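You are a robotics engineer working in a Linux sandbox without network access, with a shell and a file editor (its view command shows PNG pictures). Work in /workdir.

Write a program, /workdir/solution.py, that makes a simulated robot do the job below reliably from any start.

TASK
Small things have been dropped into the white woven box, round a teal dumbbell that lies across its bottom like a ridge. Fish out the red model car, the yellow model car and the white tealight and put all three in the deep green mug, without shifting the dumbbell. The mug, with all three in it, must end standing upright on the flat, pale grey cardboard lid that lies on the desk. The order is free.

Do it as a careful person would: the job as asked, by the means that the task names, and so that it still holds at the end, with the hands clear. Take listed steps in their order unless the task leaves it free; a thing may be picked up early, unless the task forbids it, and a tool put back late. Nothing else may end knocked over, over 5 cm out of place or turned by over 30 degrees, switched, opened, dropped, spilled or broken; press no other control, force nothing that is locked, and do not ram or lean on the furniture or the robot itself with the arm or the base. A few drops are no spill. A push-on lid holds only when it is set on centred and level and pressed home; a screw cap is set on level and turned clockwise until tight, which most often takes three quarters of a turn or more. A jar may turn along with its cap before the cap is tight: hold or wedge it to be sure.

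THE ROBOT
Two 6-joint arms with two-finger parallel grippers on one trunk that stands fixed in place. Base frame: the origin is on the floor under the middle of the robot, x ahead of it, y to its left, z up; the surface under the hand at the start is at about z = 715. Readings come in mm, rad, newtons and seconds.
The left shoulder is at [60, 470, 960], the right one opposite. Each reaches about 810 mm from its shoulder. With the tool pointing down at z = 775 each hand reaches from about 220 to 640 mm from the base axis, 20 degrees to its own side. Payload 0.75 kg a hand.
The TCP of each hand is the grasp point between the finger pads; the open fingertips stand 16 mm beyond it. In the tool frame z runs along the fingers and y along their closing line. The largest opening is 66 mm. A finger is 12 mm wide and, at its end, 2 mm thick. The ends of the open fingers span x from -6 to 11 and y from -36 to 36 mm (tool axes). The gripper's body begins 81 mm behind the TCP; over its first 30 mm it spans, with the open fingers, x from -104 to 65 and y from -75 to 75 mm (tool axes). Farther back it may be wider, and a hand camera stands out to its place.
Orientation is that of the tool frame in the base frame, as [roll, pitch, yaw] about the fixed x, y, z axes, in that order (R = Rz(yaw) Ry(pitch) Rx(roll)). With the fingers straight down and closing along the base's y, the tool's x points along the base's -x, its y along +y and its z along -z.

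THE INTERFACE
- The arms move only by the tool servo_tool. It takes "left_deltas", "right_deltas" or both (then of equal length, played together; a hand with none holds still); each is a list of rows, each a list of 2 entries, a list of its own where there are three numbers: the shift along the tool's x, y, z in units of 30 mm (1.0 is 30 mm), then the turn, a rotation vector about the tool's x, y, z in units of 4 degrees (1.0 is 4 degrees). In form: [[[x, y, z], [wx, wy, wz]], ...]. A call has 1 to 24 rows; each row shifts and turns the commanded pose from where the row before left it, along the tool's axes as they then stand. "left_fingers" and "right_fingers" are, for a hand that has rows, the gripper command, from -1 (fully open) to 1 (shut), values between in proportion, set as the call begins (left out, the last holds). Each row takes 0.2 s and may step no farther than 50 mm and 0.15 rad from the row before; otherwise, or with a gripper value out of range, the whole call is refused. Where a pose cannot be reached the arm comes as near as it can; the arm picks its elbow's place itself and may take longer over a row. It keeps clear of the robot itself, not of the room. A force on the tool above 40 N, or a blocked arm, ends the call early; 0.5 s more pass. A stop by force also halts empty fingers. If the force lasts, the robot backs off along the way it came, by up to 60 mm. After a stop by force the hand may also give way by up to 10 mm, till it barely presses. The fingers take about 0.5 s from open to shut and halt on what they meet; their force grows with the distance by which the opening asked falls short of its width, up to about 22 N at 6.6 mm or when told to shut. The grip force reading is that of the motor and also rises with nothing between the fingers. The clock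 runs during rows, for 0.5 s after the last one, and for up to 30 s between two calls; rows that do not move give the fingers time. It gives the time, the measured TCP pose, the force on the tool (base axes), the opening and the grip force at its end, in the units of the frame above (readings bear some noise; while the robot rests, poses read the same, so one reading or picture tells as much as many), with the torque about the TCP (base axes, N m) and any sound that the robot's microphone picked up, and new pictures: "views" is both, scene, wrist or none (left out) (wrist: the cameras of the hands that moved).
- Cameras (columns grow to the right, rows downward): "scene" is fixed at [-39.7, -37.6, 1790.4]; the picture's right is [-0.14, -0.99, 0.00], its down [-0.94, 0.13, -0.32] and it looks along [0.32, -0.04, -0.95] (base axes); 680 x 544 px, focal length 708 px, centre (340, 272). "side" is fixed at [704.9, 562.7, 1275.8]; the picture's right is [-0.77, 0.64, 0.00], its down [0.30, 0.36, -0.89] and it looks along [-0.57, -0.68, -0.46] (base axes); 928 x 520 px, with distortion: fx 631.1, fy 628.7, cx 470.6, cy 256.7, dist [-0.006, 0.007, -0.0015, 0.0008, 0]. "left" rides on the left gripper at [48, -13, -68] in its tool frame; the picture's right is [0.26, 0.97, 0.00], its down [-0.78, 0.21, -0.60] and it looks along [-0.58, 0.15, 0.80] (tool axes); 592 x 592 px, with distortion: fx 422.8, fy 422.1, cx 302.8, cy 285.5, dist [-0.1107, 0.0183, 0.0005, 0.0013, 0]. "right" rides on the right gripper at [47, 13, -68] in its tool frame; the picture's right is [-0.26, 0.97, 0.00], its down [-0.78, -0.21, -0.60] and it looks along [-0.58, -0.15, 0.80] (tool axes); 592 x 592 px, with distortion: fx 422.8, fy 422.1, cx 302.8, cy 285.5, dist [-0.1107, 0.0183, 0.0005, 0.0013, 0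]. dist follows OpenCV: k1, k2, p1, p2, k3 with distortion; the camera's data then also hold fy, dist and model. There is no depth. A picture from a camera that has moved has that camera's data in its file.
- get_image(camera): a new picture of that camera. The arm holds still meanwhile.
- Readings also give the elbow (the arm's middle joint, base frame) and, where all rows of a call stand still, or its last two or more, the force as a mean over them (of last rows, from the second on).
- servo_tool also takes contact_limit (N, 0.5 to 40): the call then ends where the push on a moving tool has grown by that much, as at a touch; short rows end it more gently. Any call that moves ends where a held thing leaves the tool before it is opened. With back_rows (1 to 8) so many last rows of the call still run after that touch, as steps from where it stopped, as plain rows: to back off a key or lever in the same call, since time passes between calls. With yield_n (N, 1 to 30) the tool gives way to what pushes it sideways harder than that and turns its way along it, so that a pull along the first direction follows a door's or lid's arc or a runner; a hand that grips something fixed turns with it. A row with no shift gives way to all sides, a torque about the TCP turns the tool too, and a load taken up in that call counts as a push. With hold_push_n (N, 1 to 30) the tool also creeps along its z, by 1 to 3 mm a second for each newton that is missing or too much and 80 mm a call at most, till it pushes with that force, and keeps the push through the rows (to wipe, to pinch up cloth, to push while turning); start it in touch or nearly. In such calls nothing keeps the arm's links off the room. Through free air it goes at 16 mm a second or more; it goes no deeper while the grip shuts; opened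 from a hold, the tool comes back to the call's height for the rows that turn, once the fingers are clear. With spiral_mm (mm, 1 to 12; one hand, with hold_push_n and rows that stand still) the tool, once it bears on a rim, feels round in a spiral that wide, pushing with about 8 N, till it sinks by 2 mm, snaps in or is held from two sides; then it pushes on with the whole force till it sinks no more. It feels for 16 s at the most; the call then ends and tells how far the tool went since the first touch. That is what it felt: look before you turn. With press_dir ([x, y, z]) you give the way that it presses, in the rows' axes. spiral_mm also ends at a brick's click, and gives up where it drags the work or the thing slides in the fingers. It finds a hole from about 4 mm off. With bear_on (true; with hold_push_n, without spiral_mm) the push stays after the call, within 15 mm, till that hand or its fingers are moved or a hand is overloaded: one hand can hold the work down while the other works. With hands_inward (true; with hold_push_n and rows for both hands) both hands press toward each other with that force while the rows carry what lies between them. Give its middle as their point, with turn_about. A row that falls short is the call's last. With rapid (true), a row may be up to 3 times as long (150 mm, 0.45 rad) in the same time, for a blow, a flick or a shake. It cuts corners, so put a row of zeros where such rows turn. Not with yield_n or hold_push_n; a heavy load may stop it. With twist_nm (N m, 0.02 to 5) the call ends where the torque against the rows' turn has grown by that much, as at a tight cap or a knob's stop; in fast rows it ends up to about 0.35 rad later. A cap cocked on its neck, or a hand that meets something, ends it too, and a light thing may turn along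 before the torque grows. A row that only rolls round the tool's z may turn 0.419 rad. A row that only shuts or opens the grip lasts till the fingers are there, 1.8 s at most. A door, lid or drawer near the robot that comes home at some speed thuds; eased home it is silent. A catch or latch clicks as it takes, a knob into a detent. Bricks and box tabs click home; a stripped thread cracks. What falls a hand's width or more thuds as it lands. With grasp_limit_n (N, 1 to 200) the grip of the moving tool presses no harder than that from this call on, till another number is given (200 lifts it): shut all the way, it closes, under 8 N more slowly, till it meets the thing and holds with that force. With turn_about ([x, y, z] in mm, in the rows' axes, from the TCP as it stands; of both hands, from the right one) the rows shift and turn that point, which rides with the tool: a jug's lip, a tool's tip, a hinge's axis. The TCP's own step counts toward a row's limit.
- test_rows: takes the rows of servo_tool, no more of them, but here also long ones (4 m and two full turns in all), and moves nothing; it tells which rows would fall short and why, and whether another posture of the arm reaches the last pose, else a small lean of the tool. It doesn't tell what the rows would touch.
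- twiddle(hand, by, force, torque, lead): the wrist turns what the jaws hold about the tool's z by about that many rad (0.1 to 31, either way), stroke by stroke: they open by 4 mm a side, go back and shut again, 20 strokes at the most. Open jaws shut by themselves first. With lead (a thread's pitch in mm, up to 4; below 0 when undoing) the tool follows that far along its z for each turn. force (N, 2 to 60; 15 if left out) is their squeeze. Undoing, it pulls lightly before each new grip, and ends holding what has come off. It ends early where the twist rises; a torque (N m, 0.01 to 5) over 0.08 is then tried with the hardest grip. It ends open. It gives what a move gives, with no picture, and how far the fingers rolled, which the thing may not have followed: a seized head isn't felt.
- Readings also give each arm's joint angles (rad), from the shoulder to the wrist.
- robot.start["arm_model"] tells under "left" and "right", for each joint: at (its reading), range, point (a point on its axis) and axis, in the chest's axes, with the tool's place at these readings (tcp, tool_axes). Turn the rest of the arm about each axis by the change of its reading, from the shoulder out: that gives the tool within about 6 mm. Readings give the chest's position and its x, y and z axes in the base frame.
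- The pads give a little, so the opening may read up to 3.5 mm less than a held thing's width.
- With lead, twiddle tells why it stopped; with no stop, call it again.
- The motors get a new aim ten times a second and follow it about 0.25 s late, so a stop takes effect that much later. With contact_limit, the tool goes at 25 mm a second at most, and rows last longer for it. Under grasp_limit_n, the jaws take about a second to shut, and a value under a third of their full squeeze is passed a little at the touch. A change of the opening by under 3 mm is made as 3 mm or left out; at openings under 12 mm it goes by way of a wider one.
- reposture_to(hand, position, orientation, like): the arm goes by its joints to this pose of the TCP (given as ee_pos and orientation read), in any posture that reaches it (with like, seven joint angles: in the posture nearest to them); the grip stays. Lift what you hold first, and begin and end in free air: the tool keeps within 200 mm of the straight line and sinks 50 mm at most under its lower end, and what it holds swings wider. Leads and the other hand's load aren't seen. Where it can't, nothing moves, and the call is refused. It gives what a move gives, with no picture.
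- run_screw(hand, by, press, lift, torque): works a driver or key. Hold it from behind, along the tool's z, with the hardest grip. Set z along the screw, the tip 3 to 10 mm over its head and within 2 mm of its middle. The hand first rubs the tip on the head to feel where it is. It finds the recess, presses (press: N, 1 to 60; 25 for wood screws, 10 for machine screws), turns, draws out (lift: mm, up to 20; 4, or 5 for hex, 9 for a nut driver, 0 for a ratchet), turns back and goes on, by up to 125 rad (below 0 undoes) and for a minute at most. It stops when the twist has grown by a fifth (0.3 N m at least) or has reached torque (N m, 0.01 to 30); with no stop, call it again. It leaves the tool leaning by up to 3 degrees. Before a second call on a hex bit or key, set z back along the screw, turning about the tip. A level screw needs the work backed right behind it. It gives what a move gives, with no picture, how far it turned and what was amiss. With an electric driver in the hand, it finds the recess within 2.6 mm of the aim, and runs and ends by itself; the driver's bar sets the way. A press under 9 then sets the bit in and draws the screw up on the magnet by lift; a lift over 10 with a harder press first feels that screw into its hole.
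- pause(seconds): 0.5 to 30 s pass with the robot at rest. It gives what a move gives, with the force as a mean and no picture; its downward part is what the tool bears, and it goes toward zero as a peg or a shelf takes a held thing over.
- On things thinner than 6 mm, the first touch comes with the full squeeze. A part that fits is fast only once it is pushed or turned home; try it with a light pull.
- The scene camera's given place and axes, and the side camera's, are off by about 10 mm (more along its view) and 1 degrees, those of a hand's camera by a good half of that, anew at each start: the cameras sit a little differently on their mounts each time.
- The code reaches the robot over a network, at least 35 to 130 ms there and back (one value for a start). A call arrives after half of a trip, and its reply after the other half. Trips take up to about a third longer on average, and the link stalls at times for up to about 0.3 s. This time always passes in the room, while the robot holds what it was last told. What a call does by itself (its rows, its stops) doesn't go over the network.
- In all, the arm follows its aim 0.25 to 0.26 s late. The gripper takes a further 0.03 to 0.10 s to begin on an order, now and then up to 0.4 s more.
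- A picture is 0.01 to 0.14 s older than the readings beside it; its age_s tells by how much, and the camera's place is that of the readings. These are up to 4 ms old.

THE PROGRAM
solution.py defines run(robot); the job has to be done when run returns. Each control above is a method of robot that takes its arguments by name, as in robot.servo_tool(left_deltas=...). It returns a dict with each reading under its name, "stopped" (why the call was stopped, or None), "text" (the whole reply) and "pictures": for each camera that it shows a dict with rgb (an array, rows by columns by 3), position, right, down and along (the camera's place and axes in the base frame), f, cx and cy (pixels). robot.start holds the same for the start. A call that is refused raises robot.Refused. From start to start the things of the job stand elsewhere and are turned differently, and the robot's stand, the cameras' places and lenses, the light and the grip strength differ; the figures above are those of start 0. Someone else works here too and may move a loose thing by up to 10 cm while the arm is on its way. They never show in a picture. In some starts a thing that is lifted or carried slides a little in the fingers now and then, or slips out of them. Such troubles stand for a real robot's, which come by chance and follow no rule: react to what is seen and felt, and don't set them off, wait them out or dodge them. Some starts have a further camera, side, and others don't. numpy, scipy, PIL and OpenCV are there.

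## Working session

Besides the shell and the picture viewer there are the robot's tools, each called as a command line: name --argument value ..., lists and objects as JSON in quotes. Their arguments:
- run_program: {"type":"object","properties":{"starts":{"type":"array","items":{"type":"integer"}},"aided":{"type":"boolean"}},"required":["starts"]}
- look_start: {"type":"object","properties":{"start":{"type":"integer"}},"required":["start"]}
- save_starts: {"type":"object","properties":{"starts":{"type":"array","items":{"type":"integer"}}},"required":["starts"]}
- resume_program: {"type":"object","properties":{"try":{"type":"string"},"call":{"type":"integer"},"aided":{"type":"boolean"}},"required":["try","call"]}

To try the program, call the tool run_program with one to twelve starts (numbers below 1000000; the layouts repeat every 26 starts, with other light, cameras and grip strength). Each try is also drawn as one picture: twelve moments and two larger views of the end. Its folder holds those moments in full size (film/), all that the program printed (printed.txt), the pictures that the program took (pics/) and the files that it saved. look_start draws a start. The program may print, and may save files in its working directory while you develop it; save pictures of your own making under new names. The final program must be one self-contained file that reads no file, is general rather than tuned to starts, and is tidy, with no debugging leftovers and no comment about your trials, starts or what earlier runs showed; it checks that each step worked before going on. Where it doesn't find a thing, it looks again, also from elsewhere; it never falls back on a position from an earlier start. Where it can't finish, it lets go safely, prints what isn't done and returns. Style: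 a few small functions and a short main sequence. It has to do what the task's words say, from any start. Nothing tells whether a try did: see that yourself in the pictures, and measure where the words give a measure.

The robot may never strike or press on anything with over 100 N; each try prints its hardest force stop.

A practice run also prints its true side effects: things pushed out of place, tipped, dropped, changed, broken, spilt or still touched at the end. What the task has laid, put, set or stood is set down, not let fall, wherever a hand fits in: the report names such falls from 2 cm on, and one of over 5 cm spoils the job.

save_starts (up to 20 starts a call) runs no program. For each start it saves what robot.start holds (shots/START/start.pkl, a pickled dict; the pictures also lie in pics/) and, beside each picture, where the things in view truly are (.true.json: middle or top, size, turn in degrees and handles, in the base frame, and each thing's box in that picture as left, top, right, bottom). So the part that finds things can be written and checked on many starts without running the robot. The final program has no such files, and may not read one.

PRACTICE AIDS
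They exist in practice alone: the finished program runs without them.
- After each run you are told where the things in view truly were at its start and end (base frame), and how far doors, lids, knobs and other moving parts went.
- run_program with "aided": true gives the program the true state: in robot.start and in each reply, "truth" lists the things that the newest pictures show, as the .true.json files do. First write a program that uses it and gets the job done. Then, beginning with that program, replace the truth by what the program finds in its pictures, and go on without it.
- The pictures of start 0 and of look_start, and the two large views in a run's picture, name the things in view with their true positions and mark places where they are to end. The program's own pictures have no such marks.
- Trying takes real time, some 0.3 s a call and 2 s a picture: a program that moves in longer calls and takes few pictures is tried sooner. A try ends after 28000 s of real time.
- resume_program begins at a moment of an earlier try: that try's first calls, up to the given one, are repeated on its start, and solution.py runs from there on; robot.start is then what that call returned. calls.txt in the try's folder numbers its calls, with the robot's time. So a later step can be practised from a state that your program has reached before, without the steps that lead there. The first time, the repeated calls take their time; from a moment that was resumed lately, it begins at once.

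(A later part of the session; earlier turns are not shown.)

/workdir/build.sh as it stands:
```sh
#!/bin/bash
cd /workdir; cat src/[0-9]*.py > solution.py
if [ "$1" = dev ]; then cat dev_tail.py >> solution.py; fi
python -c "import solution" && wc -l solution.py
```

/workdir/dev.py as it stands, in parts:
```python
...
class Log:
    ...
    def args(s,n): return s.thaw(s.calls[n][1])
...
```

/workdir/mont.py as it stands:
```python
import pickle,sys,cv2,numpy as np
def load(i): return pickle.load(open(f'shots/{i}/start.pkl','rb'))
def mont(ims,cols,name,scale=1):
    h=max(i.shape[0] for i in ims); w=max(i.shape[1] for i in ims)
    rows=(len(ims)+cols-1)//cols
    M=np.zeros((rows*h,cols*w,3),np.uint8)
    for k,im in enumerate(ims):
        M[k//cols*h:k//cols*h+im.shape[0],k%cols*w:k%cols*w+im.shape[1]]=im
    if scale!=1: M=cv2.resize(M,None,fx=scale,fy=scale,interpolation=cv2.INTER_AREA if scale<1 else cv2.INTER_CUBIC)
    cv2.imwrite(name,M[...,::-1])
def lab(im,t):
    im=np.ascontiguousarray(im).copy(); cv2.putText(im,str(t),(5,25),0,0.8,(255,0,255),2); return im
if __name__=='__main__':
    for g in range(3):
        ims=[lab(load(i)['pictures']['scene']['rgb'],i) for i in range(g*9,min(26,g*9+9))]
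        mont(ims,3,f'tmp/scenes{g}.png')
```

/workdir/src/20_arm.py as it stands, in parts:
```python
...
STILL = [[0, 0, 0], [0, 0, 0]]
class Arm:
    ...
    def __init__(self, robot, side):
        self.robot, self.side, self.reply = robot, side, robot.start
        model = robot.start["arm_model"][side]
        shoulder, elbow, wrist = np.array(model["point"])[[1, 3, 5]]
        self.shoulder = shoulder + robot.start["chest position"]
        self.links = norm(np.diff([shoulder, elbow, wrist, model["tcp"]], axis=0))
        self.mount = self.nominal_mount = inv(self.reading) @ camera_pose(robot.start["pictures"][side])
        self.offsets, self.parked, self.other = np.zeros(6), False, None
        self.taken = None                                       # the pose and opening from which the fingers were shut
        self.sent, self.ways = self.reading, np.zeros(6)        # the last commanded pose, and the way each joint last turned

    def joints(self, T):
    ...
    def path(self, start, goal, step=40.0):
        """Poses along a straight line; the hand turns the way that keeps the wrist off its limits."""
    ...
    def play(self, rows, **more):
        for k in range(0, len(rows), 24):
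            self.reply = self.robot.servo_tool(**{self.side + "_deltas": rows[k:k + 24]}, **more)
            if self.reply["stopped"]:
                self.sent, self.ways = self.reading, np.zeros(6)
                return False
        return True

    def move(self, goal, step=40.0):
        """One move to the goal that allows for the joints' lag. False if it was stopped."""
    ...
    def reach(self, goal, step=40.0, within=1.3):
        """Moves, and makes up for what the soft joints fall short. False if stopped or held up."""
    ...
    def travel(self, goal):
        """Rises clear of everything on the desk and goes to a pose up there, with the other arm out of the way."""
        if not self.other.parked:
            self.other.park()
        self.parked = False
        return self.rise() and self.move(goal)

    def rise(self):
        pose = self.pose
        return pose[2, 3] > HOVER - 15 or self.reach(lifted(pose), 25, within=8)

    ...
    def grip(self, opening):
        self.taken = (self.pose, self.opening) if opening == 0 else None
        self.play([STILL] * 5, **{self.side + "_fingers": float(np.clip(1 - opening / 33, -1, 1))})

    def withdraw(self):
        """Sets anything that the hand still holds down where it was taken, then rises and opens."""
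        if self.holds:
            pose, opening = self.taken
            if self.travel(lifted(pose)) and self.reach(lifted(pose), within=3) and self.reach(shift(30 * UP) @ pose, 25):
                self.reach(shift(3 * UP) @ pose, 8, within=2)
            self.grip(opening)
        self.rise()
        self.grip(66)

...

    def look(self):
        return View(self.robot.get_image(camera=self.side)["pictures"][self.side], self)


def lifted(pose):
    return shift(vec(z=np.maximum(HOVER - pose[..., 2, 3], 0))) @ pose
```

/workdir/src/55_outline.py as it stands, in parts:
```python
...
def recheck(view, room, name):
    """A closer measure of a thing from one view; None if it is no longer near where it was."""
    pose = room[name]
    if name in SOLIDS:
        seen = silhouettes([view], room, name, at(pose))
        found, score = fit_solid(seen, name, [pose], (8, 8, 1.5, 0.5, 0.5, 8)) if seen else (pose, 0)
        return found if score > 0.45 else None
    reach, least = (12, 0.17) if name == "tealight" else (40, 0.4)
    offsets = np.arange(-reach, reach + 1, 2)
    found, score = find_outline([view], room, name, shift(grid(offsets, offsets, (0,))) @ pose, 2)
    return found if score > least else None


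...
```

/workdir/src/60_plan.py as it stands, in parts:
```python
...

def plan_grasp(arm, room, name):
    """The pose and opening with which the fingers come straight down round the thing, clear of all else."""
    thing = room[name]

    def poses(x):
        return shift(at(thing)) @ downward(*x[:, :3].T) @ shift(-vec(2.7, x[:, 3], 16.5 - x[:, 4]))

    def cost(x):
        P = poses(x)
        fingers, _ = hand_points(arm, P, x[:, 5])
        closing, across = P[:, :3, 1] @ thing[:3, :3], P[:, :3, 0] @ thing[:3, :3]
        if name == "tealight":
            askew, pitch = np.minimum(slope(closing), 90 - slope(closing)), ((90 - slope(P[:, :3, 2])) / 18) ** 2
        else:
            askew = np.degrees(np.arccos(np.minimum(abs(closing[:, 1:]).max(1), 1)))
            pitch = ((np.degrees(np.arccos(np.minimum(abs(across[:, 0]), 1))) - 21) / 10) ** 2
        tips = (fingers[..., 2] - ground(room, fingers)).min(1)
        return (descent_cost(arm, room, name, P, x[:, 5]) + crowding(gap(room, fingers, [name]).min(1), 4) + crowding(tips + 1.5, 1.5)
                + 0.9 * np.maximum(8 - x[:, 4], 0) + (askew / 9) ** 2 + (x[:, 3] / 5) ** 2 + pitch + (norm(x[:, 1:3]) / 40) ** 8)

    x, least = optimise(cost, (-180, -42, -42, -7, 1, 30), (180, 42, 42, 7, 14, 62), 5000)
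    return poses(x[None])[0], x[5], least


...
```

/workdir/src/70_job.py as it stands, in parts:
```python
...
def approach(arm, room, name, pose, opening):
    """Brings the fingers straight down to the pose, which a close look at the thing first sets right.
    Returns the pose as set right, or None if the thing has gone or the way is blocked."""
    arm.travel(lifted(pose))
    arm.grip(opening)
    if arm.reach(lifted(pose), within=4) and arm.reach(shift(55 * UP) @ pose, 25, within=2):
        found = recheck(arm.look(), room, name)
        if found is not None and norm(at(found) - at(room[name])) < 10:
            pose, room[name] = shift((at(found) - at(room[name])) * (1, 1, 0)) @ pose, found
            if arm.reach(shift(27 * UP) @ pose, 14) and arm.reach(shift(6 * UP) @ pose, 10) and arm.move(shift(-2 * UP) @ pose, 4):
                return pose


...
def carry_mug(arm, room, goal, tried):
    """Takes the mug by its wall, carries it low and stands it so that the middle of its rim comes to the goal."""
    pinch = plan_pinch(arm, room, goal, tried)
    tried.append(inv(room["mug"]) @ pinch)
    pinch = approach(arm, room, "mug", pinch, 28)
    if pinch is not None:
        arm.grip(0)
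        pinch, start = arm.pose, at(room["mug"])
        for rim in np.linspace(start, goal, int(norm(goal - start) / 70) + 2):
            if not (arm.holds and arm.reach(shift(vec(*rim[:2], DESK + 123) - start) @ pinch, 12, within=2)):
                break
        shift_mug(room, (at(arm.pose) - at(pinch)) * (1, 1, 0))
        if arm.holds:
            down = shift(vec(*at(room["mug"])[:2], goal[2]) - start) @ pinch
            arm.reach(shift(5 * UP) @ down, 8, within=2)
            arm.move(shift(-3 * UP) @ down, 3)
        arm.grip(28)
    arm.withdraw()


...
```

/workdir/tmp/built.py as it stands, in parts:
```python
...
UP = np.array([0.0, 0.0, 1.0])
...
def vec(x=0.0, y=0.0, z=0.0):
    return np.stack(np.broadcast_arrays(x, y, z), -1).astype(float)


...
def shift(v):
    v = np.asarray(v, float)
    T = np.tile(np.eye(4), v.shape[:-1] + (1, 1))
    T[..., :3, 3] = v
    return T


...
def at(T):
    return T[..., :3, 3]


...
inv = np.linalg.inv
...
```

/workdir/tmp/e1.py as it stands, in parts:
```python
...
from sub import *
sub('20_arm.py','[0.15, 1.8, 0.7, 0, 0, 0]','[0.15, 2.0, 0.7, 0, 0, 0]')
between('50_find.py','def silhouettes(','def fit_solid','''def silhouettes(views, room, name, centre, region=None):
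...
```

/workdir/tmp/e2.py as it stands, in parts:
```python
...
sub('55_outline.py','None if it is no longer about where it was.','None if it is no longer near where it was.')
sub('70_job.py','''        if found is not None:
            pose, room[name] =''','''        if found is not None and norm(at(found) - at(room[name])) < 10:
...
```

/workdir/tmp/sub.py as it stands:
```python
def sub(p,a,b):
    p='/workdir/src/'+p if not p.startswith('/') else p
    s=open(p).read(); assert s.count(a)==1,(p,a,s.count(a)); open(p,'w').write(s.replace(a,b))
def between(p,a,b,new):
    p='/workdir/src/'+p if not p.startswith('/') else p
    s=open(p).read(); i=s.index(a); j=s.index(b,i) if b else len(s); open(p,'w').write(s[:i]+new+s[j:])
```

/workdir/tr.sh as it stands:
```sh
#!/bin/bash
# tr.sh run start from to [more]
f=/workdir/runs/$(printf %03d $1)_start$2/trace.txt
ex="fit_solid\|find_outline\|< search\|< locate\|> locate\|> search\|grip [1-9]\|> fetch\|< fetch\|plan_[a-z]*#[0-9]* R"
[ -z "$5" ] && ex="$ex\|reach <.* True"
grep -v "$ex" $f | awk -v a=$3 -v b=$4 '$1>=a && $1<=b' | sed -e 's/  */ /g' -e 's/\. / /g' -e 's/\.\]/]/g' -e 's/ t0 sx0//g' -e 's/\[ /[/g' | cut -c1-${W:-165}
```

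View /workdir/tmp/o.png

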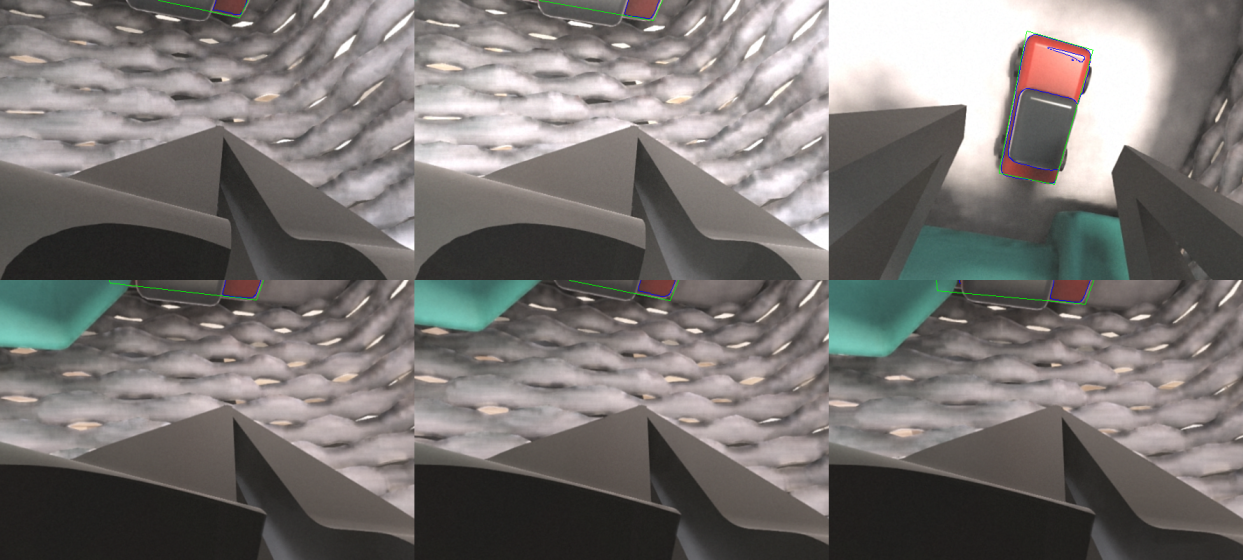

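```bash
cd /workdir && python - <<'E'
import sys; sys.path.insert(0,'/workdir/tmp')
from sub import *
between('20_arm.py','    def withdraw(','    def look(','''    def settle(self, goal):
        """Comes down to the goal in short steps, or till what the hand holds stands on something."""
        self.move(shift(10 * UP) @ goal, 8)
        for height in (5, 1, -3):
            if not self.move(shift(height * UP) @ goal, 4) or self.pose[2, 3] > goal[2, 3] + height + 4:
                break

    def withdraw(self):
        """Sets anything that the hand still holds down where it was taken, then rises and opens."""
        if self.holds:
            pose, opening = self.taken
            if self.travel(lifted(pose)) and self.reach(lifted(pose), within=3) and self.reach(shift(30 * UP) @ pose, 25):
                self.settle(shift(3 * UP) @ pose)
            self.grip(opening)
        self.rise()
        self.grip(66)

    def drag(self, touch, way):
        """Presses lightly down and draws along what the fingertips meet at the pose of the touch, for as long as
        they stay on top of it. Then rises."""
        axes, rows = self.pose[:3, :3], [STILL] * 12
        for _ in range(4):
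            pressed = self.play(rows, hold_push_n=3, press_dir=(-UP @ axes).tolist())
            if not (pressed and -8 < self.pose[2, 3] - touch[2, 3] < 6):
                break
            rows = [STILL] * 6 + [[(way @ axes / 30 / 18).tolist(), [0, 0, 0]]] * 6
        self.start_anew()
        self.rise()
        self.start_anew()                       # pressing has shifted the commanded pose, so it is set to the measured one
        position, orientation, like = (self.reply[self.side + key] for key in ("_ee_pos", "_orientation", "_joint angles"))
        self.reply = self.robot.reposture_to(hand=self.side, position=position, orientation=orientation, like=like)

''')
sub('20_arm.py','''        self.sent, self.ways = self.reading, np.zeros(6)        # the last commanded pose, and the way each joint last turned
''','''        self.start_anew()

    def start_anew(self):
        self.sent, self.ways = self.reading, np.zeros(6)        # the last commanded pose, and the way each joint last turned
''')
sub('20_arm.py','''                self.sent, self.ways = self.reading, np.zeros(6)
                return False''','''                self.start_anew()
                return False''')
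sub('70_job.py','''            down = shift(vec(*at(room["mug"])[:2], goal[2]) - start) @ pinch
            arm.reach(shift(5 * UP) @ down, 8, within=2)
            arm.move(shift(-3 * UP) @ down, 3)
''','''            arm.settle(shift(vec(*at(room["mug"])[:2], goal[2]) - start) @ pinch)
''')
sub('70_job.py','''arm.reach(shift(55 * UP) @ pose, 25, within=2):''','''arm.reach(lookout(arm, pose, at(room[name])), 25, within=2):''')
sub('60_plan.py','''def plan_grasp(''','''def lookout(arm, pose, target):
    """The pose a little over this one from which the camera has the target well in its picture."""
    poses = shift(vec(z=np.arange(55, 29, -5))) @ pose
    seen = at(inv(poses @ arm.mount) @ shift(target))
    return poses[np.argmax(np.minimum(seen[:, 1] / seen[:, 2], -0.42))]


def plan_grasp(''')
E
cat > tmp/t36.py <<'E'
import sys,re; sys.path.insert(0,'/workdir')
from dev import *
import collections; C=collections.Counter()
for s in (53,57,59,67,69):
    L=Log(16,s)
    for n,(f,a) in enumerate(L.calls):
        if f=='recheck' and a[0][0]=='view':
            v,room,name=L.args(n)
            if name=='mug' and v.opening<27 or name=='mug' and v.side=='left': continue
            tool=v.pose@inv(v.arm.mount); pose=shift(-55*UP)@tool
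            P=lookout(v.arm,pose,at(room[name])); q=at(inv(P@v.arm.mount)@shift(at(room[name])))
            C[(name,round(P[2,3]-pose[2,3]),round(float(q[1]/q[2]),1),round(float(q[0]/q[2]),1))]+=1
print(sorted(C.items()))
E
python tmp/t36.py; grep -h "find_in_mug" runs/016_start*/trace.txt runs/015_start74/trace.txt | sed -e 's/  */ /g' | cut -c1-175
```

```text
[(('mug', 55, -0.2, -0.4), 1), (('mug', 55, -0.2, -0.3), 3), (('red car', 30, -0.7, -0.1), 5), (('red car', 30, -0.7, -0.0), 2), (('red car', 30, -0.6, -0.1), 7), (('red car', 30, -0.6, -0.0), 6), (('red car', 30, -0.5, -0.0), 1), (('red car', 30, -0.5, 0.2), 1), (('red car', 30, -0.4, 0.2), 3), (('red car', 35, -0.4, -0.1), 2), (('red car', 40, -0.4, -0.1), 1), (('red car', 55, -0.3, 0.0), 1), (('red car', 55, -0.2, -0.1), 1), (('red car', 55, -0.2, 0.0), 3), (('red car', 55, -0.1, -0.1), 1), (('tealight', 30, -0.6, -0.0), 1), (('tealight', 30, -0.5, -0.1), 2), (('tealight', 30, -0.5, -0.0), 1), (('tealight', 30, -0.4, -0.1), 1), (('tealight', 30, -0.4, 0.0), 1), (('tealight', 30, -0.4, 0.1), 1), (('tealight', 30, -0.4, 0.2), 2), (('tealight', 35, -0.4, 0.1), 1), (('tealight', 40, -0.4, 0.2), 1), (('tealight', 50, -0.4, 0.1), 1), (('tealight', 55, -0.3, -0.0), 2), (('tealight', 55, -0.2, -0.0), 3), (('tealight', 55, -0.1, 0.1), 1), (('yellow car', 30, -0.6, -0.0), 1), (('yellow car', 30, -0.5, -0.1), 2), (('yellow car', 30, -0.5, 0.2), 2), (('yellow car', 30, -0.5, 0.3), 2), (('yellow car', 30, -0.4, 0.2), 1), (('yellow car', 55, -0.3, -0.1), 1), (('yellow car', 55, -0.2, -0.1), 1), (('yellow car', 55, -0.2, -0.0), 6)]
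 444 find_in_mug#44 (v57 v58) tealight -> <[ 303.4 -105.5 727.7] y0 t0 sx0> 1s TRUE [ 300. -107. 730.] y-133 t0
 732 find_in_mug#90 (v93 v94) yellow car -> <[ 305.4 -109.5 767.5] y-76 t61 sx61> 0s TRUE [ 300. -107. 767.] y101 t117 ; [242. 61. 738.] y-90 t0
 944 find_in_mug#124 (v119 v120) red car -> <[ 313.9 -118.4 807. ] y34 t22 sx22> 0s TRUE [ 304. -106. 764.] y109 t127 ; [ 314. -120. 788.] y-118 t78
 558 find_in_mug#60 (v71 v72) tealight -> <[374.4 -2.2 730.2] y0 t0 sx0> 1s TRUE [364. -31. 741.] y-17 t90
 601 find_in_mug#70 (v77 v78) red car -> <[371. -14.1 743.3] y165 t61 sx44> 0s TRUE [440. 283. 738.] y-90 t0 ; [368. -10. 752.] y174 t76
 678 find_in_mug#84 (v88 v89) yellow car -> <[373.1 -15.9 766.2] y-171 t47 sx47> 0s TRUE [365. -19. 781.] y12 t30 ; [368. -11. 752.] y174 t75
 366 find_in_mug#36 (v47 v48) tealight -> <[ 383.1 -168.5 727.7] y0 t0 sx0> 1s TRUE [ 388. -167. 730.] y122 t0
 619 find_in_mug#67 (v77 v78) red car -> <[ 378.6 -159.8 750.7] y-67 t12 sx12> 0s TRUE [295. 200. 738.] y-91 t0 ; [ 382. -157. 752.] y115 t3
 724 find_in_mug#83 (v88 v89) yellow car -> <[ 377.4 -159.9 771.2] y120 t12 sx11> 0s TRUE [ 381. -156. 776.] y-59 t10 ; [ 382. -156. 752.] y116 t5
 339 find_in_mug#38 (v47 v48) tealight -> <[304.9 3.3 732.2] y0 t0 sx0> 1s TRUE [301. -6. 741.] y-174 t90
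 385 find_in_mug#48 (v53 v54) red car -> <[300.5 -9.2 766.4] y24 t12 sx11> 0s TRUE [464. 338. 738.] y-90 t0 ; [302. -9. 770.] y-156 t12
 479 find_in_mug#64 (v64 v65) yellow car -> <[302.3 -11.1 790.9] y28 t12 sx9> 0s TRUE [302. -11. 793.] y-151 t8 ; [302. -9. 769.] y-155 t13
 556 find_in_mug#47 (v92 v93) tealight -> <[ 315.9 -161.7 729.5] y0 t0 sx0> 1s TRUE [ 320. -161. 730.] y-84 t0
 993 find_in_mug#100 (v175 v176) yellow car -> <[ 309.5 -153.7 745.6] y139 t34 sx34> 0s TRUE [ 312. -149. 752.] y-42 t36 ; [245. 33. 738.] y-90 t0
 336 find_in_mug#35 (v47 v48) tealight -> <[327.9 -62.5 729.9] y0 t0 sx0> 1s TRUE [326. -64. 730.] y-133 t0
 381 find_in_mug#45 (v53 v54) red car -> <[321.5 -62.6 747.8] y158 t43 sx36> 0s TRUE [453. 266. 738.] y-90 t0 ; [315. -65. 752.] y162 t31
 474 find_in_mug#61 (v64 v65) yellow car -> <[320.4 -61.6 771.8] y167 t28 sx28> 0s TRUE [316. -62. 780.] y-12 t29 ; [315. -65. 752.] y162 t32
```

```bash
cd /workdir && W=200 ./tr.sh 16 67 285 330 all | grep -v "grip 66"; echo; W=200 ./tr.sh 16 57 510 548 all | grep -v "grip 66"
```

```text
 292 find_car#26 (v39 v40 v41 v42) yellow car [469.1 331.5 735.1] 170 -> <[465 336.8 735.5] y90 t1 sx0> 0s TRUE [464 338 738] y-90 t0 ; [316 146 738] y-90 t0
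 292 plan_rake#27 L yellow car -> (<[462.2 338.6 767.2] y90 l-5,-0> [-147.7 14 -0 ] 96.14) 2s 
 292 plan_rake#28 L yellow car -> (<[461.9 337.8 767.2] y90 l-4,-0> [-147.7 14 -0 ] 96.42) 2s 
 292 SABOTAGE yellow car -62 104.0 96.13581246515409
 292 SABOTAGE done
 292 plan_grasp#29 L tealight -> (<[382.5 183.7 740.5] y116 l-1,2> 54.81 1.28) 1s 
 292 > pick L tealight <[382.5 183.7 740.5] y116 l-1,2> 54.81
 308 reach <[382.5 183.7 910 ] y116 l-1,2> True err [0.3 0.2 -1.7] lag [2.9 -4.9 6.3] n 2 w 54.9
 310 reach <[382.5 183.7 795.5] y116 l-1,2> True err [0.5 0.7 -1.1] lag [3.6 -3.8 17.2] n 2 w 54.9
 310 recheck#31 v43 tealight -> <[385.3 181.4 733.4] y0> 0s TRUE [384 183 731] y-90 t0
 312 reach <[383.5 183.8 767.5] y116 l-1,2> True err [-0.5 0.2 -1.5] lag [2.9 -6.4 5.1] n 2 w 54.9
 314 reach <[383.5 183.8 746.5] y116 l-1,2> True err [-0.2 -0.3 -1.7] lag [5.9 -4.7 4.1] n 2 w 54.9
 317 grip 0 -> 36.4 at [386.4 183.7 739.6] lag [3 -4.5 2.9]
 318 ** MOVED tealight [384 183 731] [388 180 764] yaw -91.0 tilt 1
 319 ** MOVED tealight [388 180 764] [379 185 760] yaw -91.0 tilt 1
 320 reach <[383.5 183.8 770.5] y116 l-1,2> True err [-2.6 1.3 0 ] lag [10.5 -8 20.5] n 3 w 36.4
 321 reach <[380.9 185.2 910 ] y116 l-0,2> True err [-0.4 0.2 1.3] lag [5.6 -3.9 20 ] n 1 w 36.4
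 321 < pick -> <[1.4 0 6.3] y138 l-2,-0> 0s TRUE [381 185 904] y-91 t1
 321 > drop_in L tealight <[1.4 0 6.3] y138 l-2,-0>
 321 in_hand#32 v44 tealight <[1.4 0 6.3] y138 l-2,-0> -> <[1.4 0 6.3] y138 l-2,-0> 0s TRUE [381 185 904] y-91 t1
 321 plan_release#33 L tealight <[1.4 0 6.3] y138 l-2,-0> 44.40 -> (<[300.7 -7.3 822.7] y97 l-2,15> 3.64) 0s 
 324 reach <[298.8 9.5 885.4] y97 l-2,15> True err [-0.6 -1.6 1.3] lag [2.3 -1 -0.5] n 1 w 36.4
 324 in_hand#34 v45 tealight <[1.4 0 6.3] y138 l-2,-0> -> <[1.4 0 6.3] y138 l-2,-0> 0s TRUE [299 5 880] y-111 t13
 324 recheck#35 v45 mug -> <[300.7 -9.5 810.3] y28> 0s TRUE [300.1 -9.6 810 ] y27 t0
 327 reach <[300.5 -6.9 862.7] y97 l-2,15> True err [-0.8 -0.5 0.1] lag [0.9 -6.4 22.7] n 3 w 36.4
 329 reach <[300.5 -6.9 840.7] y97 l-2,15> True err [-0.4 -1 0.2] lag [1.9 -0.6 0.9] n 2 w 36.4

 517 find_tealight#49 (v63 v64 v65 v66) tealight [449.7 119.3 728.8] 170 -> <[447.2 117.2 729.8] y0> 2s TRUE [446 116 731] y-24 t0
 517 find_car#50 (v63 v64 v65 v66) red car [373.4 97.1 730 ] 100 -> <[374.2 97.1 731 ] y81 t1 sx0> 0s TRUE [440 283 738] y-90 t0 ; [374 96 738] y-100 t0
 517 plan_grasp#51 L tealight -> (<[446.9 122.7 739.9] y90 l-0,15> 53.64 4.77) 1s 
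 517 > pick L tealight <[446.9 122.7 739.9] y90 l-0,15> 53.64
 526 reach <[446.9 122.7 910 ] y90 l-0,15> True err [-0.7 -0.3 -0.7] lag [0.4 0.3 2.2] n 1 w 53.9
 528 reach <[446.9 122.7 794.9] y90 l-0,15> True err [0.3 1 0.2] lag [0.6 -0.9 2.1] n 1 w 53.9
 528 recheck#53 v67 tealight -> <[446.5 116.5 730.6] y0> 0s TRUE [446 116 731] y-24 t0
 530 reach <[446.2 122 766.9] y90 l-0,15> True err [-0.1 -0.9 -1.3] lag [6.6 -3.3 24.3] n 3 w 53.9
 532 reach <[446.2 122 745.9] y90 l-0,15> True err [0.8 -0.5 0.6] lag [4.1 -4.5 6.4] n 2 w 53.9
 535 grip 0 -> 36.4 at [446.6 121.1 738 ] lag [3.7 -3.6 6.2]
 537 ** MOVED tealight [445 117 731] [448 114 764] yaw -24.0 tilt 1
 537 reach <[446.2 122 769.9] y90 l-0,15> True err [1.9 -3 0.5] lag [6.3 -4.1 24.1] n 1 w 36.4
 538 reach <[448 119.1 910 ] y90 l-0,16> True err [-3.2 3.8 -7.3] lag [4.5 -3.7 31.3] n 1 w 36.4
 538 < pick -> <[2.5 0 8.4] y90 l-15,0> 0s TRUE [444 118 896] y-23 t0
 538 > drop_in L tealight <[2.5 0 8.4] y90 l-15,0>
 538 in_hand#54 v68 tealight <[2.5 0 8.4] y90 l-15,0> -> <[2.5 0 8.4] y90 l-15,0> 0s TRUE [444 118 897] y-23 t0
 538 plan_release#55 L tealight <[2.5 0 8.4] y90 l-15,0> 44.40 -> (<[369.7 -11.7 820.7] y91 l-4,8> 3.57) 0s 
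 542 reach <[365.7 -2.8 884.9] y91 l-4,8> True err [0.4 0.6 0.2] lag [-0.3 -2.2 3.5] n 1 w 36.4
 542 in_hand#56 v69 tealight <[2.5 0 8.4] y90 l-15,0> -> <[2.5 0 8.4] y90 l-15,0> 0s TRUE [365 -6 878] y-21 t8
 542 recheck#57 v69 mug -> <[368.6 -17.2 808.1] y-60> 0s TRUE [368.1 -15.2 810 ] y-62 t0
 546 reach <[368.8 -13.2 860.7] y91 l-4,8> True err [0.1 0.3 -1.4] lag [2.5 -1.9 24.2] n 4 w 36.4
 547 reach <[368.8 -13.2 838.7] y91 l-4,8> True err [0.2 1 0.8] lag [0.9 -0.6 3.4] n 1 w 36.4
 548 reach <[368.8 -13.2 820.7] y91 l-4,8> True err [0.3 2.1 -1.3] lag [0.6 -2.8 4.7] n 1 w 36.4
 548 in_hand#58 v70 tealight <[2.5 0 8.4] y90 l-15,0> -> <[2.5 0 8.4] y90 l-15,0> 0s TRUE [369 -15 812] y-22 t8
 548 recheck#59 v70 mug -> <[369.1 -14.8 809.5] y-60> 0s TRUE [368.1 -15.2 810 ] y-62 t0
```

```bash
cd /workdir && sed -i 's/return found if score > 0.45 else None/return found if score > 0.33 else None/' src/55_outline.py && ./build.sh dev && cp -r src tmp/src_ctx5a; awk 'length>125 {n++} END{print n}' src/*.py
```

```text
1383 solution.py
24
```

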